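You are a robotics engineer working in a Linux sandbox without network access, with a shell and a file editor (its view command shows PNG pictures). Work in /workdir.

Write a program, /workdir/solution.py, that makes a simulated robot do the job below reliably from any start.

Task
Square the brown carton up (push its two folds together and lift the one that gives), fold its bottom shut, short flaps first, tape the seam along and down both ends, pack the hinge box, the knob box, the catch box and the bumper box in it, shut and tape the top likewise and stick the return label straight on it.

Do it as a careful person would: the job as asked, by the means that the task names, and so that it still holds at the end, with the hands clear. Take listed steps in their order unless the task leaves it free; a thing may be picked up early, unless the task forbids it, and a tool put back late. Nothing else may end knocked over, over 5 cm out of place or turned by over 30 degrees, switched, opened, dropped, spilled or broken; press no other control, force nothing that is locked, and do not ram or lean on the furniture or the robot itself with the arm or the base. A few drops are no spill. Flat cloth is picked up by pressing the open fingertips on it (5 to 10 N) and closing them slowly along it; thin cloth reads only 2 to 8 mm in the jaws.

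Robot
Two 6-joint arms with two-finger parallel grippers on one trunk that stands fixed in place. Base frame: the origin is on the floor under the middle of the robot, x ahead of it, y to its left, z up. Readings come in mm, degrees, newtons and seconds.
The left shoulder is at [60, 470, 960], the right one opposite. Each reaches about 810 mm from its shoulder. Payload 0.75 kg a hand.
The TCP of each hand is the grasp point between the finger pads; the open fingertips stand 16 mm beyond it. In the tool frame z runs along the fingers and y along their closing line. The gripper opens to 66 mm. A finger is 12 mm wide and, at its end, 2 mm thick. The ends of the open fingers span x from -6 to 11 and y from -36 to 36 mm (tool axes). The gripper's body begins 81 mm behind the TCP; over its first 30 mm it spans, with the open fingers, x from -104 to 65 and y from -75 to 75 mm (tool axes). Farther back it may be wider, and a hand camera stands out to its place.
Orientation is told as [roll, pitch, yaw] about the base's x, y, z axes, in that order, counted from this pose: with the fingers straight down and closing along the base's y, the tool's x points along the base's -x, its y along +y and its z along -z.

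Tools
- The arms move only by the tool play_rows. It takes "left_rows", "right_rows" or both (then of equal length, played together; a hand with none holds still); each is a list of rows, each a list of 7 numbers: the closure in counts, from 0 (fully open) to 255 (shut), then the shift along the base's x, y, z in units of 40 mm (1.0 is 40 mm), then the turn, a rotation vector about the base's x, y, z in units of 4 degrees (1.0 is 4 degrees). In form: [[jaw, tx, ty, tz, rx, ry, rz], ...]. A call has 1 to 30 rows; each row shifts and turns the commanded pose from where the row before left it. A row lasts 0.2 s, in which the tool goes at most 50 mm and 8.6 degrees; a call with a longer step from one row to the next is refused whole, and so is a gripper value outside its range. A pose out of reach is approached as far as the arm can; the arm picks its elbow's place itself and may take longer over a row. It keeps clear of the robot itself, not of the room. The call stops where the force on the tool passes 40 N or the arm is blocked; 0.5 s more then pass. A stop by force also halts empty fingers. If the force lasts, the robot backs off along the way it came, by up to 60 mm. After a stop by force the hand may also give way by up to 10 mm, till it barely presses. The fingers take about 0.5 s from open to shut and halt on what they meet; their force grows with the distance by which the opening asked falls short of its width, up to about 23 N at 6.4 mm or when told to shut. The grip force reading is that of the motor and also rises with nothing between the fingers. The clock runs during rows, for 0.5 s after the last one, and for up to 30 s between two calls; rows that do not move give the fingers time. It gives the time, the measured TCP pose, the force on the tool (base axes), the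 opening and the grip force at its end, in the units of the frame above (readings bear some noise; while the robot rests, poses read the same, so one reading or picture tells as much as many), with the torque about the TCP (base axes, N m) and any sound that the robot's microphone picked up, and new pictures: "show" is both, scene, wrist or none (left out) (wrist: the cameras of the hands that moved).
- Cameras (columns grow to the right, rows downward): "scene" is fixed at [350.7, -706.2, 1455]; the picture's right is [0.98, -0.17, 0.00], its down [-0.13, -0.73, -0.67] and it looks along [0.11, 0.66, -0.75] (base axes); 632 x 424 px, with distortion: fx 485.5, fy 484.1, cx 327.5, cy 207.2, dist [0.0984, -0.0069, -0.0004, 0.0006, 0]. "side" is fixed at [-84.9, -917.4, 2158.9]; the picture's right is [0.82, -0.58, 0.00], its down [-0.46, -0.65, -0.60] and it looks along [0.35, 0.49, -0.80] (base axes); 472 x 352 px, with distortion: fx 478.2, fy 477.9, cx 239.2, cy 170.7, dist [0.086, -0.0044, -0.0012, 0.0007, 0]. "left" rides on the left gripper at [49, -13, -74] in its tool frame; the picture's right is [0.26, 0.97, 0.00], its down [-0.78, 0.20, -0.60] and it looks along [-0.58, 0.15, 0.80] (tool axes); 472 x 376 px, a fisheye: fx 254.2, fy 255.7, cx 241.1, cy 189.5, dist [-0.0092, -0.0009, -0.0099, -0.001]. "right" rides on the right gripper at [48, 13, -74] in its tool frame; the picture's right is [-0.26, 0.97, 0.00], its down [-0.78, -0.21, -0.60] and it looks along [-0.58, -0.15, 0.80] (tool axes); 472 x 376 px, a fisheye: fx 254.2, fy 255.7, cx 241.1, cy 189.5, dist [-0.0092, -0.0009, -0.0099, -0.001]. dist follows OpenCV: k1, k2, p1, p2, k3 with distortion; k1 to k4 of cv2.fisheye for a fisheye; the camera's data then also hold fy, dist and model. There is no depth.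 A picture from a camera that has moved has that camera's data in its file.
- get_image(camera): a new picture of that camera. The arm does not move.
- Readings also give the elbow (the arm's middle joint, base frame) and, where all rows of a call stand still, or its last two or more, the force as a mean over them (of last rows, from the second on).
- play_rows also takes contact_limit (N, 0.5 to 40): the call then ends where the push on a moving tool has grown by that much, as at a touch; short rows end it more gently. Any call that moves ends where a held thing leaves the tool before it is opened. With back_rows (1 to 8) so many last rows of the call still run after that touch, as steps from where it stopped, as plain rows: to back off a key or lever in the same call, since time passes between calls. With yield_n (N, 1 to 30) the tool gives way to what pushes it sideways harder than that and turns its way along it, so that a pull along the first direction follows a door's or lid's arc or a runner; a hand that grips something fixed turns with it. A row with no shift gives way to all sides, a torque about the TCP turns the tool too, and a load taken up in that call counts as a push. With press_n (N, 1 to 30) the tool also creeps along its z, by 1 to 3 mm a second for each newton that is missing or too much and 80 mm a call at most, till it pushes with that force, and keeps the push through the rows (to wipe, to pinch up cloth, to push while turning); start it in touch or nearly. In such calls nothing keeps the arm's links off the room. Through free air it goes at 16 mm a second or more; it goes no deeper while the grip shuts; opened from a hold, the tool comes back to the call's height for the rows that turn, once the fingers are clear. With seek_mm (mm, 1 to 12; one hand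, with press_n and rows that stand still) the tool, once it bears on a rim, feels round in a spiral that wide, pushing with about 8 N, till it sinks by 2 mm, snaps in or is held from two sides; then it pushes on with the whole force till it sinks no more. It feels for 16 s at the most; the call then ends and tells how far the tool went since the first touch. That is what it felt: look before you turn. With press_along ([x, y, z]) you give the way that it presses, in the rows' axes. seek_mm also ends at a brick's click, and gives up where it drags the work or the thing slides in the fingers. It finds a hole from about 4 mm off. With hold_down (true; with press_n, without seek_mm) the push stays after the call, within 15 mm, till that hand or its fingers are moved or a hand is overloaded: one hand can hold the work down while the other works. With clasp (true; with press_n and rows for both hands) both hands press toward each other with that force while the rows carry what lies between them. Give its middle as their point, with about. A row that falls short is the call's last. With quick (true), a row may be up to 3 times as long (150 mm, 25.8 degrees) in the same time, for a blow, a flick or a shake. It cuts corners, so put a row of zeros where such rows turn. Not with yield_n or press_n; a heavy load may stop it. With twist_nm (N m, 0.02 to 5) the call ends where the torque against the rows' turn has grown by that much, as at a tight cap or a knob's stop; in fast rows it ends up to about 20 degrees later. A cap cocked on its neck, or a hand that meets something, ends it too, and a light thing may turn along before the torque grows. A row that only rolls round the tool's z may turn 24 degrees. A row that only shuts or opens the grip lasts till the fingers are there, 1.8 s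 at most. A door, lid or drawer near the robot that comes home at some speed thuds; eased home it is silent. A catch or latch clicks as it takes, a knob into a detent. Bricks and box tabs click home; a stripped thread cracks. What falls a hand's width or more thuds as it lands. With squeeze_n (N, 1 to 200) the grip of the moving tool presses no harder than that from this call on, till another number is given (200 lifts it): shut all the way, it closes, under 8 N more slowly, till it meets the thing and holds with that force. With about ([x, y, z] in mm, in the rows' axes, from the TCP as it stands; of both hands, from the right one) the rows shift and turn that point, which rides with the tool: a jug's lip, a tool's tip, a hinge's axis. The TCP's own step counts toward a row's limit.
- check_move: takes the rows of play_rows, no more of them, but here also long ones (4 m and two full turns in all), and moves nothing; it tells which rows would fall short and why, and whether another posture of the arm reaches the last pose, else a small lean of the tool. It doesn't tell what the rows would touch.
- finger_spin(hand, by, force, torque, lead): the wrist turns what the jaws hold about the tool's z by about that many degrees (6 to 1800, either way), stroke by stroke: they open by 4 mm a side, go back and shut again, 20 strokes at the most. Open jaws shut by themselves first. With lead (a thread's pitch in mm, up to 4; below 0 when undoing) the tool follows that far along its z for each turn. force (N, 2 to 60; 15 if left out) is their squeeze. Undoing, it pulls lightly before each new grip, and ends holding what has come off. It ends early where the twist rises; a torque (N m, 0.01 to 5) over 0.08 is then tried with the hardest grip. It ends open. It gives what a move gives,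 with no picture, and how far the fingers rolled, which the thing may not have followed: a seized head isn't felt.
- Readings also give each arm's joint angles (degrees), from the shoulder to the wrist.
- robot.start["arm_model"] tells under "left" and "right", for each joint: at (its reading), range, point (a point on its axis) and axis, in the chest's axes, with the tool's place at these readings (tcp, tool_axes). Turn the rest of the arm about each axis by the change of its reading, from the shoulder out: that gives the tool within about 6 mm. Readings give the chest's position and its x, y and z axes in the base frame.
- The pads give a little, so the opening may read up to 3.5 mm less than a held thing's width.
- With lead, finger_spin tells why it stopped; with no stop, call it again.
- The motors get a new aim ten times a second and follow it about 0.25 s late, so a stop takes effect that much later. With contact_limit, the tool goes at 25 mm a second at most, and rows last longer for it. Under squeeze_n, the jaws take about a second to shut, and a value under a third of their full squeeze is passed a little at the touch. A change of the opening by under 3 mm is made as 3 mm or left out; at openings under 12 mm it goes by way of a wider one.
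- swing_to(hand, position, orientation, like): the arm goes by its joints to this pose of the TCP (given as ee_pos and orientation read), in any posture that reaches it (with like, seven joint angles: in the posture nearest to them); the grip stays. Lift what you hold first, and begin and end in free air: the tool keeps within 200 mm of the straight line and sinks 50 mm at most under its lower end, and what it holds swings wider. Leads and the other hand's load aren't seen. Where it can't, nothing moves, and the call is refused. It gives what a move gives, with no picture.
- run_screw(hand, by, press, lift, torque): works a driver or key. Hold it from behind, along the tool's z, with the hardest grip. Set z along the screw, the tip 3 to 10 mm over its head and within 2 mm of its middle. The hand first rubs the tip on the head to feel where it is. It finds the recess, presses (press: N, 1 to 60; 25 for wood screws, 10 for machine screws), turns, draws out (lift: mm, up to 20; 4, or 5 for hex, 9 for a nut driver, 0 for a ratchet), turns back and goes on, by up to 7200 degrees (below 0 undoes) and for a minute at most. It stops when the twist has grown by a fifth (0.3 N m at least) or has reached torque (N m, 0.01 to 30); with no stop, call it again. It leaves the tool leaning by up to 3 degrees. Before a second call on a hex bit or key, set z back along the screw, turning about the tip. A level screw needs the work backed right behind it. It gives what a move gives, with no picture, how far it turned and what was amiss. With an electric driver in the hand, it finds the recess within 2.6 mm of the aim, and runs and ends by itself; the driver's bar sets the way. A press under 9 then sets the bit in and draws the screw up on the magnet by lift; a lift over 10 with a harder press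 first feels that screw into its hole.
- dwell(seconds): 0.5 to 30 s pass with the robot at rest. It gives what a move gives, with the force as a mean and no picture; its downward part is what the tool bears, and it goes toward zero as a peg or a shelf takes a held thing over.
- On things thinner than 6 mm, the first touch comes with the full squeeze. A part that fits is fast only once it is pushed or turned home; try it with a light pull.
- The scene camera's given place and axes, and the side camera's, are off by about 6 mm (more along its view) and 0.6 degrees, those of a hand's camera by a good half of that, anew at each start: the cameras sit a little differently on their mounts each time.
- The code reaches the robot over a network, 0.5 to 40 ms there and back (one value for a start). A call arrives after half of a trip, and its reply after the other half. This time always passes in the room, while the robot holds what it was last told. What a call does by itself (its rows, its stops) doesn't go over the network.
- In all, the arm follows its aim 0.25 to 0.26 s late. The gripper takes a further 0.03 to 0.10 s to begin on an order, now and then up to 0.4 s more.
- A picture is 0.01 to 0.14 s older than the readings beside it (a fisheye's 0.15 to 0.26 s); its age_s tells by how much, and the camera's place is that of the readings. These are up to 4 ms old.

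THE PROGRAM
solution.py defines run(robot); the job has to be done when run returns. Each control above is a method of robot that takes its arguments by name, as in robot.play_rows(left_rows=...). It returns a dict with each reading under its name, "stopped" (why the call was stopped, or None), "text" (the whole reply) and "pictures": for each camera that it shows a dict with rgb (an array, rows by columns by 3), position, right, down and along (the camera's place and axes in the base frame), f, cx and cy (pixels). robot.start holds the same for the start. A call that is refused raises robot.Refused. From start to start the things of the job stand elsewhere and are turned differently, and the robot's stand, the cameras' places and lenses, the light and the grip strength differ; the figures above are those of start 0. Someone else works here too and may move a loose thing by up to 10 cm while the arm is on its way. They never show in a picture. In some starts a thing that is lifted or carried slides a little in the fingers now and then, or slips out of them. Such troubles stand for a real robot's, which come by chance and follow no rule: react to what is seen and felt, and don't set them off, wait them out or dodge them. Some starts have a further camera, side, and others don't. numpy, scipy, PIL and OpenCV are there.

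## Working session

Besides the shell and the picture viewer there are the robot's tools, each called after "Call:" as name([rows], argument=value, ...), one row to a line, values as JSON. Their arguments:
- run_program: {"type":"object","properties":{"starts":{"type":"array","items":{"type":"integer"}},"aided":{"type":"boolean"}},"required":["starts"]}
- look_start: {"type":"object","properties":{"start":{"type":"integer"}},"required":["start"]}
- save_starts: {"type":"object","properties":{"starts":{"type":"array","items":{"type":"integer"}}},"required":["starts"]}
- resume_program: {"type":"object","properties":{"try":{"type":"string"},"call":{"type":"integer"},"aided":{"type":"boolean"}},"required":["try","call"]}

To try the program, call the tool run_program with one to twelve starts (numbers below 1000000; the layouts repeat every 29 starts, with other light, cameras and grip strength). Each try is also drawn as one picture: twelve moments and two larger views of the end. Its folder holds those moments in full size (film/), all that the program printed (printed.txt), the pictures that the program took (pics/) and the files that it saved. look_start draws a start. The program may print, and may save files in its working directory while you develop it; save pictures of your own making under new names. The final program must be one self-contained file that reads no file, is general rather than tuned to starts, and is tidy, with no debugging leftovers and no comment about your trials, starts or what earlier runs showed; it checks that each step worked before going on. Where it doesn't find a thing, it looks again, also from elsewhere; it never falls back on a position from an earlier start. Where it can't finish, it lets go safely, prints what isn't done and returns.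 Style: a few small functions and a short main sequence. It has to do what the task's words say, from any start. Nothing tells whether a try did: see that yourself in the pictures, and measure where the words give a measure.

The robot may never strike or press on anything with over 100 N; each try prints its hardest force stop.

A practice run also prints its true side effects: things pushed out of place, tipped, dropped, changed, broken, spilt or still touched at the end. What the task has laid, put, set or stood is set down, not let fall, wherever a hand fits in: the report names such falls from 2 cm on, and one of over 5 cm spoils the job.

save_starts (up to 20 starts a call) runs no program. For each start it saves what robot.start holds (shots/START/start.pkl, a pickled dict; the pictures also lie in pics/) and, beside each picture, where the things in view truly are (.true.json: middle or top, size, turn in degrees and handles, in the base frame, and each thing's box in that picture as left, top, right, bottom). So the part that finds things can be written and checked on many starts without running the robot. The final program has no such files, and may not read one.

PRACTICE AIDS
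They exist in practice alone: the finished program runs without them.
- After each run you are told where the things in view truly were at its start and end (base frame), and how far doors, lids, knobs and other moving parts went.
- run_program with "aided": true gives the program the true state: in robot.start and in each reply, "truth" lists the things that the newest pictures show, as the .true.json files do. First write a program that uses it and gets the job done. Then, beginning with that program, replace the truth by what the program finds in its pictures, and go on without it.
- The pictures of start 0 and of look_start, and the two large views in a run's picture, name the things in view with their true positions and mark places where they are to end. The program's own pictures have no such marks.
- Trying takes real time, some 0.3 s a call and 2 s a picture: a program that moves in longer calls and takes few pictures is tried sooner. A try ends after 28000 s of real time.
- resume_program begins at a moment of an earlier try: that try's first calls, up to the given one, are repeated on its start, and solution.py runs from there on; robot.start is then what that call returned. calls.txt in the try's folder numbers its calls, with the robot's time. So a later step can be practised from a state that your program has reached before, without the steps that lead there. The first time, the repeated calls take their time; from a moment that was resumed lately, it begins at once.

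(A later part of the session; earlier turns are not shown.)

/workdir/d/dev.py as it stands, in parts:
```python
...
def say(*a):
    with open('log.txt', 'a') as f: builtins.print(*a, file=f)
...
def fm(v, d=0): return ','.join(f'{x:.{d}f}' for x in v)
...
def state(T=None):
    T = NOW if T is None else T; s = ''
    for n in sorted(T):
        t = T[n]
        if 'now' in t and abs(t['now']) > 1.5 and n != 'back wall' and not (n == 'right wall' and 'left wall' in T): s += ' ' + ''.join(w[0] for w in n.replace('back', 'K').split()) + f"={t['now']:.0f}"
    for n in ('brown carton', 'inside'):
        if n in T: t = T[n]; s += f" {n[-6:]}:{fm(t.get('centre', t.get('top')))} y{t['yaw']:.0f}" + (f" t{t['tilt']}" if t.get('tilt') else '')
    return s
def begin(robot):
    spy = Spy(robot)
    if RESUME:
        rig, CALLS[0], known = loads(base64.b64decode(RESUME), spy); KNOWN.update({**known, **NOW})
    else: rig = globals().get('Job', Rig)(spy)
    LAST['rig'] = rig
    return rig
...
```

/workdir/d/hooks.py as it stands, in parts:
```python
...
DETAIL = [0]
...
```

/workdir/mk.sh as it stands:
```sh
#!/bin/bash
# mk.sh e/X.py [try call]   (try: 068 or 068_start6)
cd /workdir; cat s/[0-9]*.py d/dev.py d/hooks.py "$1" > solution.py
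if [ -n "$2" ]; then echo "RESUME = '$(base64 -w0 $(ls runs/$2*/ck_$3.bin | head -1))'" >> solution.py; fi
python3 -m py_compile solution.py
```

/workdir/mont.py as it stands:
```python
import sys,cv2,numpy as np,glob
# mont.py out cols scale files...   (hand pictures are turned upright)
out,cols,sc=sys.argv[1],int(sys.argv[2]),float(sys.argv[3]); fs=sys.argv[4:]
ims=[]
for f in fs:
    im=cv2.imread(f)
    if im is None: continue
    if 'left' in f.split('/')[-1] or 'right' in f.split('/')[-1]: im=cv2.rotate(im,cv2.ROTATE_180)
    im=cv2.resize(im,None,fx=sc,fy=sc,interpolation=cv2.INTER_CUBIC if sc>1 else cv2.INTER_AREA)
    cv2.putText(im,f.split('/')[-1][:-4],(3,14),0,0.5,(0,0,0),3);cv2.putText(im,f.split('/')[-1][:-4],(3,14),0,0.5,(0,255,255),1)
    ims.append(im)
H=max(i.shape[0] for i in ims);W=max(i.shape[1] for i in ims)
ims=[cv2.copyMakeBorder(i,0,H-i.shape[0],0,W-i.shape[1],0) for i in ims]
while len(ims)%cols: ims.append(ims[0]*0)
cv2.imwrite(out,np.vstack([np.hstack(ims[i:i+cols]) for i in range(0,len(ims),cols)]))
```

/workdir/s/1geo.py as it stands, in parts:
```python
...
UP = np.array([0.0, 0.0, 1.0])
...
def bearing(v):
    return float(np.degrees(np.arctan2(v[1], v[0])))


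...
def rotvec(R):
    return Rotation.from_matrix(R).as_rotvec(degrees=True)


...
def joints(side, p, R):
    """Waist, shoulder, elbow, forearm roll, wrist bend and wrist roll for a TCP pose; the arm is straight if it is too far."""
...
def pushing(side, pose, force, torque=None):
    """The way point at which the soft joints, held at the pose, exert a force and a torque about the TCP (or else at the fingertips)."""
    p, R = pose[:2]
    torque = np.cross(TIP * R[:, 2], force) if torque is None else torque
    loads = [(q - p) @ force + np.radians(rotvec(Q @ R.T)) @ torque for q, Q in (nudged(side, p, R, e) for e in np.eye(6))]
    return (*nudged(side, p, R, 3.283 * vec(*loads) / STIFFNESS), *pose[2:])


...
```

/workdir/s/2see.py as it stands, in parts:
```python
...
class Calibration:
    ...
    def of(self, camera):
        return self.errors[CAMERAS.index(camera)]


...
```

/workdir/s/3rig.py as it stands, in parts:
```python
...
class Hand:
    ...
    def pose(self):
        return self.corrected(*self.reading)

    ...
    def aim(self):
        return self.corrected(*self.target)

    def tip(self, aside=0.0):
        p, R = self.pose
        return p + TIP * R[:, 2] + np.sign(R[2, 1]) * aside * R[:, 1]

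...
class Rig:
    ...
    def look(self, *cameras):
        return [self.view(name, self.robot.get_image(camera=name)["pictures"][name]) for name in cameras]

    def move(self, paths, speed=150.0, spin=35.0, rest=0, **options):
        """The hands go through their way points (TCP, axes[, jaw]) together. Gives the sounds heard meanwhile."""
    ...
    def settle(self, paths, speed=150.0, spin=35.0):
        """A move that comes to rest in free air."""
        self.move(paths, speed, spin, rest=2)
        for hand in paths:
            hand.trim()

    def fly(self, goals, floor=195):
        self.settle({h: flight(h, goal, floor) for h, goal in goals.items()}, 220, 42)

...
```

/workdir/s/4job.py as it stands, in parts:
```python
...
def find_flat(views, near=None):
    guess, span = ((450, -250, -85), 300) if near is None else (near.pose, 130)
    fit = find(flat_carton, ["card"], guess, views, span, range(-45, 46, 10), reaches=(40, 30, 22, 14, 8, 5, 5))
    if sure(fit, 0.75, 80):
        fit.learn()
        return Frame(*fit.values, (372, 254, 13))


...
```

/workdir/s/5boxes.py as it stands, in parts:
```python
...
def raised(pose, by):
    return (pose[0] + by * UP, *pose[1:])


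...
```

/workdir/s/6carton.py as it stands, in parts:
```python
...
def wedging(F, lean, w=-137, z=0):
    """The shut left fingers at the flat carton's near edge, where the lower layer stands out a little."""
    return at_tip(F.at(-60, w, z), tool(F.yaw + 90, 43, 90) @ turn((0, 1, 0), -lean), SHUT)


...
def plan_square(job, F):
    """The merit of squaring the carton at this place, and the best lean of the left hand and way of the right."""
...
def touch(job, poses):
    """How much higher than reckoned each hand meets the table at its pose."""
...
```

Call:
run_program(starts=[0,1,2,3], aided=true)

```text
start 0: the program ran to its end; ended at 240 s after 123 calls; force stops 3, the hardest at 50 N; side effects: none; picture: runs/098_start0/film.png
truly, at the start (base frame, mm): brown carton middle [426.0, -142.0, 742.0], turned -74.0 degrees; hinge box middle [485.0, 105.0, 755.0], turned 172.0 degrees; brown carton inside top [384.0, -154.0, 818.0], turned -74.0 degrees; knob box middle [460.0, 200.0, 760.0], turned -112.0 degrees; catch box middle [572.0, -20.0, 754.0], turned 88.0 degrees; bumper box middle [546.0, 325.0, 752.0], turned -33.0 degrees; return label middle [665.0, 201.0, 815.0], turned -70.0 degrees; brown carton left bottom flap middle [335.0, -132.0, 748.0], turned to 0.0 degrees (shut 90.0, open 0.0); brown carton front bottom flap middle [341.0, -167.0, 742.0], turned to 0.0 degrees (shut 90.0, open 0.0); brown carton left wall middle [417.0, -108.0, 748.0], turned to 2.0 degrees (shut 90.0, open 0.0); brown carton left top flap middle [498.0, -84.0, 748.0], turned to 0.0 degrees (shut 90.0, open 0.0); label feeder middle [689.0, 210.0, 777.0], turned -70.0 degrees; brown carton front top flap middle [512.0, -117.0, 742.0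], turned to 0.0 degrees (shut 90.0, open 0.0); brown carton back bottom flap middle [383.0, -310.0, 751.0], turned to 0.0 degrees (shut 90.0, open 0.0); brown carton back wall middle [468.0, -286.0, 751.0], turned to 178.0 degrees (shut 90.0, open 0.0); brown carton right bottom flap middle [396.0, -343.0, 744.0], turned to -0.0 degrees (shut 90.0, open 0.0)
truly, at the end (base frame, mm): brown carton middle [506.0, -92.0, 742.0], turned -114.0 degrees; hinge box middle [357.0, 274.0, 755.0], turned -90.0 degrees; brown carton inside top [466.0, -73.0, 819.0], turned -114.0 degrees; knob box middle [460.0, 200.0, 760.0], turned -112.0 degrees; catch box middle [432.0, 342.0, 754.0], turned 89.0 degrees; bumper box middle [546.0, 325.0, 752.0], turned -33.0 degrees; return label middle [665.0, 201.0, 815.0], turned -70.0 degrees; brown carton right wall middle [430.0, -260.0, 744.0], turned to 2.0 degrees (shut 90.0, open 0.0); brown carton right bottom flap middle [353.0, -225.0, 744.0], turned to 0.0 degrees (shut 90.0, open 0.0); brown carton back wall middle [444.0, -228.0, 751.0], turned to 178.0 degrees (shut 90.0, open 0.0); brown carton back bottom flap middle [363.0, -191.0, 751.0], turned to 0.0 degrees (shut 90.0, open 0.0); brown carton right top flap middle [507.0, -295.0, 744.0], turned to -0.0 degrees (shut 90.0, open 0.0); brown carton back top flap middle [525.0, -265.0, 751.0], turned to 0.0 degrees (shut 90.0, open 0.0); blue tape gun middle [578.0, -456.0, 769.0], turned 29.0 degrees; brown carton left bottom flap middle [443.0, -25.0, 748.0], turned to 0.4 degrees (shut 90.0, open 0.0); label feeder middle [689.0, 210.0, 777.0], turned -70.0 degrees
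truly, parts that move: brown carton left bottom flap turns from 90 (shut) to 0 (open) degrees: 0 at the start, 0 to 0.4 on the way, 0.4 at the end; brown carton front bottom flap turns from 90 (shut) to 0 (open) degrees: 0 at the start, -0.1 to 0.1 on the way, -0.1 at the end; brown carton left wall turns from 90 (shut) to 0 (open) degrees: 2 at the start, 2 to 2 on the way, 2 at the end; brown carton left top flap turns from 90 (shut) to 0 (open) degrees: 0 at the start, 0 to 0 on the way, 0 at the end; brown carton front top flap turns from 90 (shut) to 0 (open) degrees: 0 at the start, 0 to 0.1 on the way, 0.1 at the end; brown carton back bottom flap turns from 90 (shut) to 0 (open) degrees: 0 at the start, 0 to 0 on the way, 0 at the end; brown carton back wall turns from 90 (shut) to 0 (open) degrees: 178 at the start, 178 to 178 on the way, 178 at the end; brown carton right bottom flap turns from 90 (shut) to 0 (open) degrees: -0 at the start, -0 to -0 on the way, 0 at the end
Trying again: a move was stopped: stopped in row 5 (right hand): the force on the tool passed its limit at 43 N (the readings are from after the stop); the commanded pose is now the measured one.
Trying again: a move was stopped: stopped in row 5 (right hand): the force on the tool passed its limit at 47 N (the readings are from after the stop); the commanded pose is now the measured one.
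Gave up because a move was stopped: stopped in row 5 (right hand): the force on the tool passed its limit at 50 N (the readings are from after the stop); the commanded pose is now the measured one. Not done: square the carton, stand it bottom up, shut and tape the bottom, turn it over, pack the boxes, shut and tape the top, stick the label on.

start 1: the program ran to its end; ended at 366 s after 178 calls; force stops 1, the hardest at 44 N; side effects: return gun on the floor; picture: runs/098_start1/film.png
truly, at the start (base frame, mm): brown carton middle [450.0, -135.0, 742.0], turned -90.0 degrees; hinge box middle [319.0, 89.0, 755.0], turned -163.0 degrees; brown carton inside top [405.0, -135.0, 818.0], turned -90.0 degrees; knob box middle [313.0, 219.0, 760.0], turned -121.0 degrees; catch box middle [469.0, 25.0, 754.0], turned 173.0 degrees; bumper box middle [478.0, 203.0, 752.0], turned 130.0 degrees; return label middle [570.0, 155.0, 815.0], turned -90.0 degrees; brown carton left bottom flap middle [365.0, -100.0, 748.0], turned to 0.0 degrees (shut 90.0, open 0.0); brown carton front bottom flap middle [361.0, -135.0, 742.0], turned to 0.0 degrees (shut 90.0, open 0.0); brown carton left wall middle [450.0, -100.0, 748.0], turned to 2.0 degrees (shut 90.0, open 0.0); brown carton back bottom flap middle [361.0, -285.0, 751.0], turned to 0.0 degrees (shut 90.0, open 0.0); brown carton right bottom flap middle [365.0, -320.0, 744.0], turned to -0.0 degrees (shut 90.0, open 0.0); brown carton back wall middle [450.0, -285.0, 751.0], turned to 178.0 degrees (shut 90.0, open 0.0); brown carton left top flap middle [535.0, -100.0, 748.0], turned to 0.0 degrees (shut 90.0, open 0.0); brown carton right wall middle [450.0, -320.0, 744.0], turned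 to 2.0 degrees (shut 90.0, open 0.0); brown carton front top flap middle [539.0, -135.0, 742.0], turned to 0.0 degrees (shut 90.0, open 0.0)
truly, at the end (base frame, mm): brown carton middle [362.0, -197.0, 866.0], turned -23.0 degrees; hinge box middle [318.0, 330.0, 755.0], turned 91.0 degrees; brown carton inside top [392.0, -126.0, 911.0], turned -23.0 degrees; knob box middle [313.0, 219.0, 760.0], turned -121.0 degrees; catch box middle [406.0, 285.0, 754.0], turned 91.0 degrees; bumper box middle [478.0, 203.0, 752.0], turned 130.0 degrees; return label middle [570.0, 155.0, 815.0], turned -90.0 degrees; brown carton front bottom flap middle [377.0, -161.0, 917.0], turned to 90.4 degrees (shut 90.0, open 0.0); brown carton right bottom flap middle [463.0, -154.0, 909.0], turned to 96.3 degrees (shut 90.0, open 0.0); brown carton front top flap middle [362.0, -197.0, 778.0], turned to -0.7 degrees (shut 90.0, open 0.0); brown carton left bottom flap middle [326.0, -100.0, 909.0], turned to 96.6 degrees (shut 90.0, open 0.0); brown carton right wall middle [498.0, -170.0, 866.0], turned to 87.6 degrees (shut 90.0, open 0.0); brown carton back bottom flap middle [412.0, -92.0, 917.0], turned to 90.5 degrees (shut 90.0, open 0.0); brown carton left wall middle [291.0, -84.0, 866.0], turned to 87.6 degrees (shut 90.0, open 0.0); brown carton right top flap middle [498.0, -170.0, 782.0], turned to -0.0 degrees (shut 90.0, open 0.0); brown carton back wall middle [427.0, -57.0, 866.0], turned to 92.4 degrees (shut 90.0, open 0.0)
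truly, parts that move: brown carton left bottom flap turns from 90 (shut) to 0 (open) degrees: 0 at the start, 0 to 159.4 on the way, 96.6 at the end; brown carton front bottom flap turns from 90 (shut) to 0 (open) degrees: 0 at the start, -0.1 to 90.8 on the way, 90.4 at the end; brown carton left wall turns from 90 (shut) to 0 (open) degrees: 2 at the start, 2 to 135 on the way, 87.6 at the end; brown carton back bottom flap turns from 90 (shut) to 0 (open) degrees: 0 at the start, -11.3 to 90.9 on the way, 90.5 at the end; brown carton right bottom flap turns from 90 (shut) to 0 (open) degrees: -0 at the start, -0 to 158.8 on the way, 96.3 at the end; brown carton back wall turns from 90 (shut) to 0 (open) degrees: 178 at the start, 45 to 178 on the way, 92.4 at the end; brown carton left top flap turns from 90 (shut) to 0 (open) degrees: 0 at the start, 0 to 0 on the way, -0 at the end; brown carton right wall turns from 90 (shut) to 0 (open) degrees: 2 at the start, 2 to 135 on the way, 87.6 at the end
Trying again: a move was stopped: stopped in row 8 (right hand): the held thing left the tool; the commanded pose is now the measured one.
Trying again: a move was stopped: stopped in row 19 (right hand): the force on the tool passed its limit at 44 N (the readings are from after the stop); the commanded pose is now the measured one.
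Gave up because a move was stopped: out of reach. Not done: shut and tape the bottom, turn it over, pack the boxes, shut and tape the top, stick the label on.

start 2: the program ran to its end; ended at 670 s after 307 calls; force stops 3, the hardest at 41 N; side effects: none; picture: runs/098_start2/film.png
truly, at the start (base frame, mm): hinge box middle [336.0, 65.0, 755.0], turned 13.0 degrees; brown carton inside top [358.0, -217.0, 818.0], turned -95.0 degrees; knob box middle [540.0, 119.0, 760.0], turned -12.0 degrees; catch box middle [494.0, -44.0, 754.0], turned 0.0 degrees; bumper box middle [374.0, -51.0, 752.0], turned -154.0 degrees; return label middle [647.0, 75.0, 815.0], turned -85.0 degrees; brown carton back top flap middle [477.0, -378.0, 751.0], turned to 0.0 degrees (shut 90.0, open 0.0); brown carton back wall middle [389.0, -370.0, 751.0], turned to 178.0 degrees (shut 90.0, open 0.0); brown carton back bottom flap middle [300.0, -362.0, 751.0], turned to 0.0 degrees (shut 90.0, open 0.0); brown carton front top flap middle [491.0, -229.0, 742.0], turned to 0.0 degrees (shut 90.0, open 0.0); brown carton left top flap middle [491.0, -194.0, 748.0], turned to 0.0 degrees (shut 90.0, open 0.0); brown carton left wall middle [406.0, -186.0, 748.0], turned to 2.0 degrees (shut 90.0, open 0.0); brown carton front bottom flap middle [314.0, -212.0, 742.0], turned to 0.0 degrees (shut 90.0, open 0.0); brown carton left bottom flap middle [321.0, -178.0, 748.0], turned to 0.0 degrees (shut 90.0, open 0.0); blue tape gun middle [533.0, -604.0, 769.0], turned 3.0 degrees; leaflet middle [719.0, -226.0, 873.0], turned -87.0 degrees
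truly, at the end (base frame, mm): brown carton middle [330.0, -145.0, 866.0], turned -39.0 degrees; hinge box middle [309.0, 271.0, 755.0], turned -90.0 degrees; brown carton inside top [379.0, -85.0, 911.0], turned -39.0 degrees; knob box middle [398.0, 260.0, 760.0], turned -91.0 degrees; catch box middle [305.0, 179.0, 754.0], turned -91.0 degrees; bumper box middle [487.0, 250.0, 752.0], turned 89.0 degrees; return label middle [647.0, 75.0, 815.0], turned -85.0 degrees; brown carton front bottom flap middle [355.0, -115.0, 917.0], turned to 90.4 degrees (shut 90.0, open 0.0); brown carton right bottom flap middle [440.0, -132.0, 908.0], turned to 97.2 degrees (shut 90.0, open 0.0); brown carton right wall middle [468.0, -157.0, 866.0], turned to 87.4 degrees (shut 90.0, open 0.0); brown carton front top flap middle [330.0, -145.0, 778.0], turned to -1.1 degrees (shut 90.0, open 0.0); brown carton back bottom flap middle [408.0, -59.0, 917.0], turned to 90.4 degrees (shut 90.0, open 0.0); brown carton left wall middle [295.0, -16.0, 866.0], turned to 87.4 degrees (shut 90.0, open 0.0); brown carton left bottom flap middle [323.0, -42.0, 909.0], turned to 97.1 degrees (shut 90.0, open 0.0); brown carton right top flap middle [468.0, -158.0, 782.0], turned to -0.0 degrees (shut 90.0, open 0.0); brown carton back wall middle [432.0, -29.0, 866.0], turned to 92.6 degrees (shut 90.0, open 0.0)
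truly, parts that move: brown carton back top flap turns from 90 (shut) to 0 (open) degrees: 0 at the start, -2.6 to 1.7 on the way, 1.7 at the end; brown carton back wall turns from 90 (shut) to 0 (open) degrees: 178 at the start, 45 to 178 on the way, 92.6 at the end; brown carton back bottom flap turns from 90 (shut) to 0 (open) degrees: 0 at the start, -11.9 to 90.7 on the way, 90.4 at the end; brown carton front top flap turns from 90 (shut) to 0 (open) degrees: 0 at the start, -1.3 to 5.6 on the way, -1.1 at the end; brown carton left top flap turns from 90 (shut) to 0 (open) degrees: 0 at the start, -0.1 to 2.7 on the way, 1.1 at the end; brown carton left wall turns from 90 (shut) to 0 (open) degrees: 2 at the start, 2 to 135 on the way, 87.4 at the end; brown carton front bottom flap turns from 90 (shut) to 0 (open) degrees: 0 at the start, -1.5 to 90.7 on the way, 90.4 at the end; brown carton left bottom flap turns from 90 (shut) to 0 (open) degrees: 0 at the start, 0 to 160.1 on the way, 97.1 at the end
Trying again: the tape is not seen all along the seam and down both ends.
Trying again: the tape broke.
Trying again: a move was stopped: stopped in row 15 (right hand): the force on the tool passed its limit at 41 N (the readings are from after the stop); the commanded pose is now the measured one.
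Trying again: a move was stopped: stopped in row 15 (right hand): the force on the tool passed its limit at 41 N (the readings are from after the stop); the commanded pose is now the measured one.
Gave up because a move was stopped: stopped in row 16 (right hand): the force on the tool passed its limit at 41 N (the readings are from after the stop); the commanded pose is now the measured one. Not done: turn it over, pack the boxes, shut and tape the top, stick the label on.

start 3: the program ran to its end; ended at 87 s after 47 calls; force stops 0; side effects: none; picture: runs/098_start3/film.png
truly, at the start (base frame, mm): brown carton middle [450.0, -135.0, 742.0], turned -90.0 degrees; hinge box middle [304.0, 26.0, 755.0], turned 94.0 degrees; brown carton inside top [405.0, -135.0, 818.0], turned -90.0 degrees; knob box middle [441.0, 60.0, 760.0], turned -18.0 degrees; catch box middle [573.0, 20.0, 754.0], turned 36.0 degrees; bumper box middle [307.0, 229.0, 752.0], turned 110.0 degrees; return label middle [570.0, 155.0, 815.0], turned -90.0 degrees; brown carton back bottom flap middle [361.0, -285.0, 751.0], turned to 0.0 degrees (shut 90.0, open 0.0); brown carton front bottom flap middle [361.0, -135.0, 742.0], turned to 0.0 degrees (shut 90.0, open 0.0); brown carton back wall middle [450.0, -285.0, 751.0], turned to 178.0 degrees (shut 90.0, open 0.0); brown carton left bottom flap middle [365.0, -100.0, 748.0], turned to 0.0 degrees (shut 90.0, open 0.0); brown carton left wall middle [450.0, -100.0, 748.0], turned to 2.0 degrees (shut 90.0, open 0.0); brown carton back top flap middle [539.0, -285.0, 751.0], turned to 0.0 degrees (shut 90.0, open 0.0); brown carton front top flap middle [539.0, -135.0, 742.0], turned to 0.0 degrees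 (shut 90.0, open 0.0); brown carton left top flap middle [535.0, -100.0, 748.0], turned to 0.0 degrees (shut 90.0, open 0.0); label feeder middle [596.0, 155.0, 777.0], turned -90.0 degrees
truly, at the end (base frame, mm): brown carton middle [450.0, -135.0, 742.0], turned -90.0 degrees; hinge box middle [304.0, 26.0, 755.0], turned 94.0 degrees; brown carton inside top [405.0, -135.0, 818.0], turned -90.0 degrees; knob box middle [441.0, 60.0, 760.0], turned -18.0 degrees; catch box middle [573.0, 20.0, 754.0], turned 36.0 degrees; bumper box middle [307.0, 229.0, 752.0], turned 110.0 degrees; return label middle [570.0, 155.0, 815.0], turned -90.0 degrees; brown carton back bottom flap middle [361.0, -285.0, 751.0], turned to 0.0 degrees (shut 90.0, open 0.0); brown carton back wall middle [450.0, -285.0, 751.0], turned to 178.0 degrees (shut 90.0, open 0.0); blue tape gun middle [474.0, -526.0, 769.0], turned 10.0 degrees; brown carton back top flap middle [539.0, -285.0, 751.0], turned to 0.0 degrees (shut 90.0, open 0.0); brown carton front bottom flap middle [361.0, -135.0, 742.0], turned to 0.0 degrees (shut 90.0, open 0.0); label feeder middle [596.0, 155.0, 777.0], turned -90.0 degrees; brown carton left bottom flap middle [365.0, -100.0, 748.0], turned to 0.0 degrees (shut 90.0, open 0.0); brown carton left wall middle [450.0, -100.0, 748.0], turned to 2.0 degrees (shut 90.0, open 0.0); brown carton front top flap middle [539.0, -135.0, 742.0], turned to 0.0 degrees (shut 90.0, open 0.0)
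truly, parts that move: brown carton back bottom flap turns from 90 (shut) to 0 (open) degrees: 0 at the start, 0 to 0 on the way, 0 at the end; brown carton front bottom flap turns from 90 (shut) to 0 (open) degrees: 0 at the start, 0 to 0 on the way, 0 at the end; brown carton back wall turns from 90 (shut) to 0 (open) degrees: 178 at the start, 178 to 178 on the way, 178 at the end; brown carton left bottom flap turns from 90 (shut) to 0 (open) degrees: 0 at the start, 0 to 0 on the way, 0 at the end; brown carton left wall turns from 90 (shut) to 0 (open) degrees: 2 at the start, 2 to 2 on the way, 2 at the end; brown carton back top flap turns from 90 (shut) to 0 (open) degrees: 0 at the start, 0 to 0 on the way, 0 at the end; brown carton front top flap turns from 90 (shut) to 0 (open) degrees: 0 at the start, 0 to 0 on the way, 0 at the end; brown carton left top flap turns from 90 (shut) to 0 (open) degrees: 0 at the start, 0 to 0 on the way, 0 at the end
Gave up because not all things were found on the table. Not done: find the things, clear the work place, square the carton, stand it bottom up, shut and tape the bottom, turn it over, pack the boxes, shut and tape the top, stick the label on.
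```

```bash
cd /workdir; cat > lg.sh <<'E'
#!/bin/bash
# lg.sh RUNDIRGLOB : compact log
cd /workdir; for D in runs/$1*; do echo "== $D"; sed 's/ [Kflr][bt]f=9[0-9]//g; s/ (the readings are from after the stop)//; s/; the commanded pose is now.*//; s/ inside:.*//; s/the force on the tool passed its limit/force/; s/stopped in //' $D/log.txt | grep -v '^\[step\|^== ' | cut -c1-${W:-150}; grep -A30 Traceback $D/printed.txt | tail -5 | cut -c1-200; ln -sfn /workdir/$D/pics /workdir/P; done
E
chmod +x lg.sh; ./lg.sh 098_start0;  ./lg.sh 098_start1
```

```text
== runs/098_start0
  #14_8 feeder  683,220,-70 err -7,10,0 0.74/90 
  #17_9 box hinge 482,114,173 err -3,9,1 0.99/80 
  #21 pick l hinge True w49.6 ('in tool', '4,7,14', 't', 0)
[carry hinge] #25 t=49  rw=2 carton:426,-142,742 y-74
  #32_10 box catch 554,71,93 err -4,10,1 0.96/27 
[draw_nearer catch] #32 t=66  rw=2 carton:426,-142,742 y-74
  #34_11 box catch 555,71,93 err -3,10,1 0.97/47 
  #38 pick l catch True w45.1 ('in tool', '-6,2,14', 't', 1)
[carry catch] #42 t=84  rw=2 carton:426,-142,742 y-74
[make_room] #42 t=84  rw=2 carton:426,-142,742 y-74
[bring_round] #64 t=126  lw=2 carton:490,-83,742 y-109
  #67_15 flat  466,-141,-109 err 1,12,0 0.91/284 
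   heights 1.6,0.2
  #74 STOP ['square:19', 'square_up:4'] row 5 (right hand): force at 43 N; the commande
  FAILED square a move was stopped: row 5 (right hand): force at 43 N
[square] #74 t=143  lw=2 carton:499,-88,742 y-112
Trying again: a move was stopped: row 5 (right hand): force at 43 N
[bring_round] #82 t=157  lw=2 carton:499,-87,742 y-112
  #85_17 flat  471,-145,-111 err -0,12,1 0.90/272 
   heights 1.6,0.2
  #92 STOP ['square:19', 'square_up:4'] row 5 (right hand): force at 47 N; the commande
  FAILED square a move was stopped: row 5 (right hand): force at 47 N
[square] #92 t=177  lw=2 carton:507,-90,742 y-114
Trying again: a move was stopped: row 5 (right hand): force at 47 N
[bring_round] #109 t=211  lw=2 carton:497,-87,742 y-112
  #112_20 flat  471,-145,-111 err 1,12,1 0.90/244 
   heights 1.6,-0.0
  #119 STOP ['square:19', 'square_up:4'] row 5 (right hand): force at 50 N; the commande
  FAILED square a move was stopped: row 5 (right hand): force at 50 N
[square] #119 t=228  lw=2 carton:507,-92,742 y-114
Gave up because a move was stopped: row 5 (right hand): force at 50 N
== runs/098_start1
  #14_8 feeder  601,154,-90 err 5,-1,-0 0.71/102 
  #21 pick l hinge True w49.5 ('in tool', '6,-0,11', 't', 0)
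[carry hinge] #25 t=48  rw=2 carton:450,-135,742 y-90
  #31 pick l catch True w43.2 ('in tool', '12,0,8', 't', 0)
[carry catch] #35 t=66  rw=2 carton:450,-135,742 y-90
[make_room] #35 t=66  rw=2 carton:450,-135,742 y-90
[bring_round] #48 t=90  lw=2 carton:484,-114,742 y-108
   heights 5.6,-0.1
[square] #62 t=129  lw=91 carton:498,-117,742 y-111
  #67_14 lying  504,-117,-112 err 6,-0,-1 0.92/226 91
  #72_15 lying  504,-116,-112 err 6,1,-1 0.91/213 91
[stand_up] #80 t=156  lw=91 carton:321,-131,866 y-49 t90
  #85_16 upright  383,-80,-49 err 5,-0,-0 0.94/226 1,177,1,1,-1,0
  #90_17 upright  384,-80,-49 err 5,-1,-0 0.64/165 2,177,53,0,90,90
[fold_short_flaps] #98 t=190  lw=89 carton:321,-132,866 y-48 t90
  #103_18 upright  383,-81,-50 err 4,1,-1 0.76/201 0,177,61,0,90,90
  #105 !! hands (6, 4) slack (11, 'r', 6)
  #107 !! hands (10, 0) slack (12, 'r', 0)
[fold_long_flaps] #107 t=214  Kbf=53 fbf=53 ftf=2 lw=88 carton:319,-130,866 y-48 t90
  #112_19 upright  383,-79,-49 err 5,1,-1 0.84/222 -1,177,54,17,90,90
   gun w21.8
  #119 STOP ['take_gun:12', 'tape:4'] row 8 (right hand): the held thing left the tool
  FAILED take_gun a move was stopped: row 8 (right hand): the held thing left the tool
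[take_gun] #119 t=232  Kbf=53 lw=88 carton:319,-130,866 y-48 t90
Trying again: a move was stopped: row 8 (right hand): the held thing left the tool
  #128_21 upright  382,-79,-49 err 5,1,-1 0.83/224 -1,177,54,18,90,90
   gun w21.8
   held 2.6,2.8,6.0,-0.1 0.90/115 194,-34,157
[take_gun] #138 t=266  Kbf=53 fbf=53 lw=88 carton:319,-130,866 y-48 t90
  #142_23 upright  384,-82,-49 err 7,-2,-1 0.92/169 -1,177,53,53,90,90
   held 0.9,-0.8,-1.2,-0.2 0.86/106 192,-35,161
   on top -117,-19,0
   on top -117,-20,-0
  FAILED lay_tape the roller does not get over the carton's edge
[lay_tape] #156 t=300  lw=88 carton:319,-130,866 y-48 t90
  #157 put_gun:3 {'heard': 'snap'}
  #159 STOP ['put_gun:4', 'tape:13'] row 19 (right hand): force at 44 N; the command
  FAILED put_gun a move was stopped: row 19 (right hand): force at 44 N
[put_gun] #159 t=312  Ktf=6 lw=88 carton:365,-200,866 y-21 t90
Trying again: a move was stopped: row 19 (right hand): force at 44 N
  #166 withdraw:8 {'heard': 'thud, thud'}
  #173_24 upright  401,-128,-24 err 6,-1,-2 0.77/232 -1,177,54,-1,90,90
  #174 !! hands (86, 2) slack (-32, 'r', 7)
  #174 carry_carton:3 {'right hand out of reach, approached as far as the arm can': 'row 19 (row 19: the arm is stretched; short by 6.0 mm and 0.0 deg
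  REACH ['carry_carton:3', 'line_up:7'] [83.0, 37.4, 0.0, 57.7, -39.0, 81.4, 82.4] [17.8, 59.3, 0.0, 14.3, 40.6, 120.0, -102.4]
  #175 carry_carton:4 {'right hand out of reach, approached as far as the arm can': 'row 1 (row 1: the arm is stretched; short by 34.0 mm and 0.0 degr
  REACH ['carry_carton:4', 'line_up:7'] [82.8, 38.4, 0.0, 58.4, -39.1, 79.5, 83.4] [17.8, 59.5, 0.0, 14.4, 40.6, 119.9, -102.5]
  #177 !! hands (99, 0) slack (-15, 'r', 0)
  #177 withdraw:11 {'right hand out of reach, approached as far as the arm can': 'row 1 (row 1: the arm is stretched; short by 11.0 mm and 0.0 degrees
  REACH ['withdraw:11', 'run:10'] [84.4, 38.2, 0.0, 57.0, -39.1, 82.6, 83.0] [17.8, 59.7, 0.0, 13.9, 40.7, 120.1, -102.4]
Gave up because a move was stopped: out of reach. Not done: shut and tape the bottom, turn it over, pack the boxes, shut and tape the top, stick the l
```

```bash
cd /workdir; cat tl.py | head -30; python3 tl.py 098_start0 67 76 | cut -c1-220; echo; python3 tl.py 098_start1 51 60 | cut -c1-220
```

```text
import json,sys,glob
D=sorted(glob.glob('runs/'+sys.argv[1]+'*'))[-1]; a,b=int(sys.argv[2]),int(sys.argv[3]); hands=sys.argv[4] if len(sys.argv)>4 else 'lr'
f=lambda v:','.join('%.0f'%x for x in v)
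for l in open(D+'/truth.jsonl'):
    r=json.loads(l)
    if a<=r['call']<=b:
        T={t['name'].replace('brown carton ',''):t for t in r['truth'] or []}; i=T.get('inside')
        print(r['call'],r['where'][0],r['cam'] or ''.join(r['hands']),r['heard'] or '',r.get('time_s',''),*[h[0]+':'+f(r[h+'_ee_pos'])+' F'+f(r[h+'_contact_force'])+' w%.0f'%r[h+'_gripper_width'] for h in ('left','right') if h[0] in hands and h+'_ee_pos' in r], i and ('in '+f(i['top'])+' y%.0f'%i['yaw']) or '')
67 square:5 right   in 448,-68,818 y-109
68 touch:2 lr  133.3 l:352,-35,762 F-2,4,2 w0 r:343,-300,778 F-3,-2,2 w66 in 448,-68,818 y-109
69 touch:3 lr  135.8 l:353,-35,754 F-1,4,6 w0 r:344,-300,773 F1,1,1 w65 in 448,-68,818 y-109
70 touch:5 lr  136.9 l:351,-32,756 F3,-6,-5 w0 r:344,-299,781 F4,-0,-4 w66 in 448,-68,818 y-109
71 square:11 lr  137.9 l:347,-34,756 F-2,4,2 w0 r:344,-299,777 F1,1,1 w66 in 448,-68,818 y-109
72 square:13 l  139.2 l:368,-44,761 F-3,5,3 w0 r:343,-299,777 F1,-0,1 w66 in 457,-71,818 y-112
73 square:15 l  141.4 l:368,-43,757 F-1,-1,13 w0 r:343,-300,777 F0,-0,1 w66 in 458,-71,818 y-112
74 square:19 r  142.9 l:368,-43,757 F-1,1,3 w0 r:344,-295,772 F-2,-2,4 w65 in 458,-71,819 y-112
75 withdraw:11 l  146.2 l:351,-35,963 F1,-0,-3 w0 r:344,-295,773 F-2,-2,3 w66 in 458,-71,819 y-112
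76 withdraw:10 r  147.3 l:351,-35,964 F1,-1,-4 w0 r:344,-295,773 F-2,-0,3 w66 in 458,-71,819 y-112

51 square:5 right   in 441,-100,818 y-108
52 touch:2 lr  97.4 l:356,-74,759 F-2,5,3 w0 r:346,-339,779 F-4,1,3 w66 in 441,-100,818 y-108
53 touch:3 lr  99.9 l:357,-74,754 F-0,-1,5 w0 r:346,-341,774 F-2,-2,4 w66 in 441,-100,818 y-108
54 touch:5 lr  101.0 l:354,-70,759 F2,-6,-5 w0 r:347,-340,781 F2,1,-3 w66 in 441,-100,818 y-108
55 square:11 lr  102.0 l:354,-70,758 F-2,6,2 w0 r:348,-340,778 F0,-0,2 w66 in 441,-100,818 y-108
56 square:13 l  103.3 l:376,-78,760 F-3,5,3 w0 r:348,-340,778 F0,-0,3 w66 in 455,-105,818 y-111
57 square:15 l  105.6 l:376,-76,756 F-3,3,14 w0 r:348,-340,778 F0,0,2 w66 in 455,-105,818 y-112
58 square:19 r  108.7 l:377,-76,756 F-3,3,14 w0 r:356,-308,833 F-2,-2,-5 w66 in 456,-104,819 y-111
59 square:22 r  112.5 l:377,-76,756 F-4,3,15 w0 r:427,-89,878 F-5,-5,3 w66 in 456,-104,818 y-111
60 square:23   125.0 l:378,-76,756 F-2,2,14 w0 r:428,-88,878 F-5,-7,3 w66 in 457,-103,819 y-111
```

```bash
cd /workdir; cat > e/x1.py <<'E'
def run(robot):
    job = begin(robot); DETAIL[0] = 1; left, right = job.hands
    _, lean, way = plan_square(job, job.carton)
    job.fly({left: raised(wedging(job.carton, lean), 130), right: raised(way[0], 130)}, 110)
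    before, F = job.carton, find_flat(job.look("left", "right"), job.carton)
    job.carton, (_, lean, way) = F, plan_square(job, F)
    heights = touch(job, {left: wedging(F, lean), right: way[0]})
    way, edge = [raised(pose, heights[right]) for pose in way], lambda w, z: wedging(F, lean, w, heights[left] + z)
    job.move({left: edge(-137, 6), right: raised(way[0], 4)}, speed=40, rest=1)
    job.move({left: edge(-114, 6)}, speed=40, rest=1)
    job.move({left: pushing("left", edge(-114, 3.5), 2 * F.v - 10 * UP)}, speed=20, rest=2)
    say(fm(joints('right', *way[0][:2])), fm(rotvec(way[0][1])), bearing(way[0][1][:, 2]) - F.yaw, way[0][1][2])
    def t(tag):
        say(tag, fm(F.of(right.tip(-33)), 1), 'aim', fm(F.of(right.aim[0] + right.tip(-33) - right.pose[0]), 1), 'F', fm(F.of(F.c + right.force)), state()); job.look('right')
    t('0')
    for k in (0, 0.3, 0.5, 0.7, 1):
        job.move({right: (way[0][0] + k * (way[1][0] - way[0][0]) + (1 - k) * UP, way[0][1])}, speed=45, rest=1); t(k)
    job.look('scene')
E
./mk.sh e/x1.py 098_start0 64
```

```text
(no output)
```

Call:
resume_program(try="098_start0", call=64, aided=true)

```text
start 0: the program ran to its end; ended at 147 s after 21 calls; force stops 0; side effects: return carton front bottom is still touched; picture: runs/099_start0/film.png
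truly, at the start (base frame, mm): brown carton middle [426.0, -142.0, 742.0], turned -74.0 degrees; hinge box middle [485.0, 105.0, 755.0], turned 172.0 degrees; brown carton inside top [384.0, -154.0, 818.0], turned -74.0 degrees; knob box middle [460.0, 200.0, 760.0], turned -112.0 degrees; catch box middle [572.0, -20.0, 754.0], turned 88.0 degrees; bumper box middle [546.0, 325.0, 752.0], turned -33.0 degrees; return label middle [665.0, 201.0, 815.0], turned -70.0 degrees; brown carton left bottom flap middle [335.0, -132.0, 748.0], turned to 0.0 degrees (shut 90.0, open 0.0); brown carton front bottom flap middle [341.0, -167.0, 742.0], turned to 0.0 degrees (shut 90.0, open 0.0); brown carton left wall middle [417.0, -108.0, 748.0], turned to 2.0 degrees (shut 90.0, open 0.0); brown carton left top flap middle [498.0, -84.0, 748.0], turned to 0.0 degrees (shut 90.0, open 0.0); label feeder middle [689.0, 210.0, 777.0], turned -70.0 degrees; brown carton front top flap middle [512.0, -117.0, 742.0], turned to 0.0 degrees (shut 90.0, open 0.0); brown carton back bottom flap middle [383.0, -310.0, 751.0], turned to 0.0 degrees (shut 90.0, open 0.0); brown carton back wall middle [468.0, -286.0, 751.0], turned to 178.0 degrees (shut 90.0, open 0.0); brown carton right bottom flap middle [396.0, -343.0, 744.0], turned to -0.0 degrees (shut 90.0, open 0.0)
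truly, at the end (base frame, mm): brown carton middle [499.0, -87.0, 742.0], turned -112.0 degrees; hinge box middle [357.0, 274.0, 755.0], turned -90.0 degrees; brown carton inside top [457.0, -70.0, 819.0], turned -112.0 degrees; knob box middle [460.0, 200.0, 760.0], turned -112.0 degrees; catch box middle [432.0, 342.0, 754.0], turned 89.0 degrees; bumper box middle [546.0, 325.0, 752.0], turned -33.0 degrees; return label middle [665.0, 201.0, 815.0], turned -70.0 degrees; brown carton front bottom flap middle [416.0, -54.0, 742.0], turned to -0.1 degrees (shut 90.0, open 0.0); brown carton left bottom flap middle [433.0, -23.0, 748.0], turned to 0.2 degrees (shut 90.0, open 0.0); brown carton right bottom flap middle [350.0, -227.0, 744.0], turned to 0.0 degrees (shut 90.0, open 0.0); brown carton right wall middle [429.0, -259.0, 744.0], turned to 2.0 degrees (shut 90.0, open 0.0); brown carton back bottom flap middle [360.0, -193.0, 751.0], turned to 0.0 degrees (shut 90.0, open 0.0); brown carton back wall middle [442.0, -226.0, 751.0], turned to 178.0 degrees (shut 90.0, open 0.0); brown carton left wall middle [512.0, -55.0, 748.0], turned to 2.0 degrees (shut 90.0, open 0.0); brown carton right top flap middle [508.0, -291.0, 744.0], turned to -0.0 degrees (shut 90.0, open 0.0); brown carton back top flap middle [525.0, -260.0, 751.0], turned to 0.0 degrees (shut 90.0, open 0.0)
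truly, parts that move: brown carton left bottom flap turns from 90 (shut) to 0 (open) degrees: 0 at the start, 0 to 0.2 on the way, 0.2 at the end; brown carton front bottom flap turns from 90 (shut) to 0 (open) degrees: 0 at the start, -0.1 to 0.1 on the way, -0.1 at the end; brown carton left wall turns from 90 (shut) to 0 (open) degrees: 2 at the start, 2 to 2 on the way, 2 at the end; brown carton left top flap turns from 90 (shut) to 0 (open) degrees: 0 at the start, 0 to 0 on the way, 0 at the end; brown carton front top flap turns from 90 (shut) to 0 (open) degrees: 0 at the start, 0 to 0.1 on the way, 0.1 at the end; brown carton back bottom flap turns from 90 (shut) to 0 (open) degrees: 0 at the start, 0 to 0 on the way, 0 at the end; brown carton back wall turns from 90 (shut) to 0 (open) degrees: 178 at the start, 178 to 178 on the way, 178 at the end; brown carton right bottom flap turns from 90 (shut) to 0 (open) degrees: -0 at the start, -0 to -0 on the way, 0 at the end
```

```bash
cd /workdir; ./lg.sh 099; python3 mont.py v/a.png 4 0.7 $(ls P/*.png | tail -8)
```

```text
== runs/099_start0
  #67_1 flat  466,-141,-109 err 1,12,0 0.91/291 
12,22,142,101,34,-65 27,161,59 180.0 [-0.  1. -1.]
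0 199.7,-60.6,3.7 aim 201.0,-61.6,4.2 F -0,1,2  lw=2 carton:498,-87,742 y-112
0 200.7,-60.8,0.6 aim 201.1,-61.5,1.2 F 1,-0,4  lw=2 carton:498,-87,742 y-112
0.3 200.4,-60.8,0.4 aim 193.3,-62.2,1.5 F 10,-3,12  lw=2 carton:498,-87,742 y-112
0.5 200.4,-60.0,0.4 aim 188.2,-62.8,1.8 F 21,-9,24  lw=2 carton:498,-87,742 y-112
0.7 200.0,-60.2,0.1 aim 183.2,-63.4,2.1 F 25,-11,28  lw=2 carton:498,-87,742 y-112
1 200.2,-60.2,0.3 aim 175.4,-64.2,2.4 F 12,-5,14  lw=2 carton:499,-87,742 y-112
```

View /workdir/v/a.png

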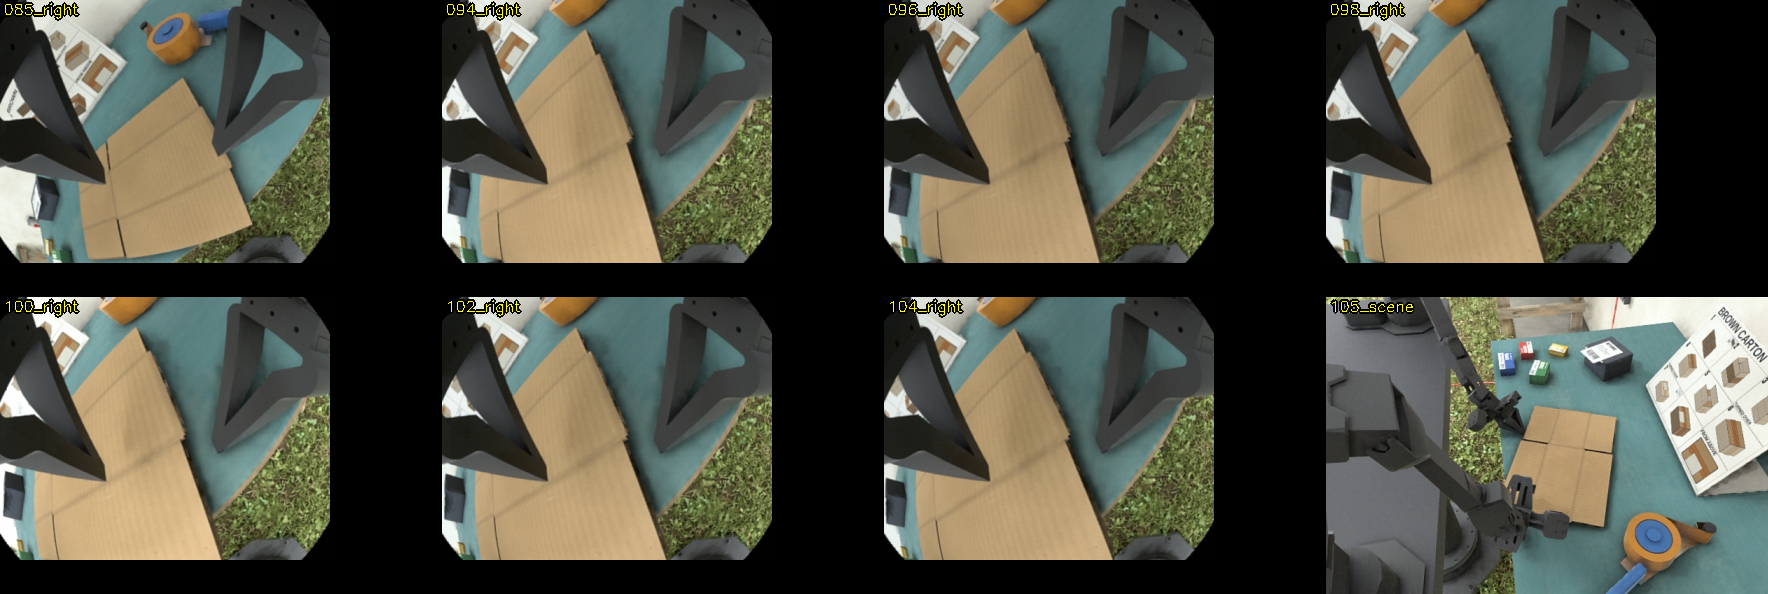

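```bash
cd /workdir; cat > e/x1.py <<'E'
def run(robot):
    job = begin(robot); DETAIL[0] = 1; left, right = job.hands
    _, lean, way = plan_square(job, job.carton)
    job.fly({left: raised(wedging(job.carton, lean), 130), right: raised(way[0], 130)}, 110)
    before, F = job.carton, find_flat(job.look("left", "right"), job.carton)
    job.carton, (_, lean, way) = F, plan_square(job, F)
    heights = touch(job, {left: wedging(F, lean), right: way[0]})
    way, edge = [raised(pose, heights[right]) for pose in way], lambda w, z: wedging(F, lean, w, heights[left] + z)
    job.move({left: edge(-137, 6), right: raised(way[0], 12)}, speed=40, rest=1)
    job.move({left: edge(-114, 6)}, speed=40, rest=1)
    job.move({left: pushing("left", edge(-114, 3.5), 2 * F.v - 10 * UP)}, speed=20, rest=2)
    def t(tag):
        say(tag, fm(F.of(right.tip(-33)), 1), 'F', fm(F.of(F.c + right.force)), state())
    for z in (10, 8, 6, 4, 3):
        job.settle({right: raised(way[0], z)}, 40); t(z)
        job.move({right: raised(way[1], z - 2)}, speed=45); t(' in')
        job.move({right: way[2]}, speed=45); t(' up')
        job.move({right: [raised(way[1], 12), raised(way[0], 14)]}, speed=45)
E
./mk.sh e/x1.py 098_start0 64
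```

```text
(no output)
```

Call:
resume_program(try="098_start0", call=64, aided=true)

```text
start 0: the program ran to its end; ended at 167 s after 29 calls; force stops 0; side effects: return carton front bottom is still touched; picture: runs/100_start0/film.png
truly, at the start (base frame, mm): brown carton middle [426.0, -142.0, 742.0], turned -74.0 degrees; hinge box middle [485.0, 105.0, 755.0], turned 172.0 degrees; brown carton inside top [384.0, -154.0, 818.0], turned -74.0 degrees; knob box middle [460.0, 200.0, 760.0], turned -112.0 degrees; catch box middle [572.0, -20.0, 754.0], turned 88.0 degrees; bumper box middle [546.0, 325.0, 752.0], turned -33.0 degrees; return label middle [665.0, 201.0, 815.0], turned -70.0 degrees; brown carton left bottom flap middle [335.0, -132.0, 748.0], turned to 0.0 degrees (shut 90.0, open 0.0); brown carton front bottom flap middle [341.0, -167.0, 742.0], turned to 0.0 degrees (shut 90.0, open 0.0); brown carton left wall middle [417.0, -108.0, 748.0], turned to 2.0 degrees (shut 90.0, open 0.0); brown carton left top flap middle [498.0, -84.0, 748.0], turned to 0.0 degrees (shut 90.0, open 0.0); label feeder middle [689.0, 210.0, 777.0], turned -70.0 degrees; brown carton front top flap middle [512.0, -117.0, 742.0], turned to 0.0 degrees (shut 90.0, open 0.0); brown carton back bottom flap middle [383.0, -310.0, 751.0], turned to 0.0 degrees (shut 90.0, open 0.0); brown carton back wall middle [468.0, -286.0, 751.0], turned to 178.0 degrees (shut 90.0, open 0.0); brown carton right bottom flap middle [396.0, -343.0, 744.0], turned to -0.0 degrees (shut 90.0, open 0.0)
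truly, at the end (base frame, mm): brown carton middle [505.0, -77.0, 742.0], turned -109.0 degrees; hinge box middle [357.0, 274.0, 755.0], turned -90.0 degrees; brown carton inside top [463.0, -63.0, 818.0], turned -109.0 degrees; knob box middle [460.0, 200.0, 760.0], turned -112.0 degrees; catch box middle [432.0, 342.0, 754.0], turned 89.0 degrees; bumper box middle [546.0, 325.0, 752.0], turned -33.0 degrees; return label middle [665.0, 201.0, 815.0], turned -70.0 degrees; brown carton front bottom flap middle [421.0, -48.0, 742.0], turned to -0.1 degrees (shut 90.0, open 0.0); brown carton left bottom flap middle [436.0, -16.0, 748.0], turned to 0.1 degrees (shut 90.0, open 0.0); brown carton right bottom flap middle [365.0, -225.0, 745.0], turned to 0.6 degrees (shut 90.0, open 0.0); brown carton right wall middle [445.0, -252.0, 744.0], turned to 2.0 degrees (shut 90.0, open 0.0); brown carton back bottom flap middle [372.0, -190.0, 751.0], turned to -0.2 degrees (shut 90.0, open 0.0); brown carton back wall middle [456.0, -219.0, 751.0], turned to 178.0 degrees (shut 90.0, open 0.0); brown carton left wall middle [516.0, -44.0, 748.0], turned to 2.0 degrees (shut 90.0, open 0.0); brown carton right top flap middle [525.0, -279.0, 744.0], turned to -0.0 degrees (shut 90.0, open 0.0); brown carton back top flap middle [540.0, -247.0, 751.0], turned to 0.1 degrees (shut 90.0, open 0.0)
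truly, parts that move: brown carton left bottom flap turns from 90 (shut) to 0 (open) degrees: 0 at the start, 0 to 0.1 on the way, 0.1 at the end; brown carton front bottom flap turns from 90 (shut) to 0 (open) degrees: 0 at the start, -0.3 to 0.1 on the way, -0.1 at the end; brown carton left wall turns from 90 (shut) to 0 (open) degrees: 2 at the start, 2 to 13 on the way, 2 at the end; brown carton left top flap turns from 90 (shut) to 0 (open) degrees: 0 at the start, 0 to 0 on the way, 0 at the end; brown carton front top flap turns from 90 (shut) to 0 (open) degrees: 0 at the start, 0 to 0.1 on the way, 0.1 at the end; brown carton back bottom flap turns from 90 (shut) to 0 (open) degrees: 0 at the start, -0.3 to 0.3 on the way, -0.2 at the end; brown carton back wall turns from 90 (shut) to 0 (open) degrees: 178 at the start, 167 to 178 on the way, 178 at the end; brown carton right bottom flap turns from 90 (shut) to 0 (open) degrees: -0 at the start, -0.1 to 1.1 on the way, 0.6 at the end
```

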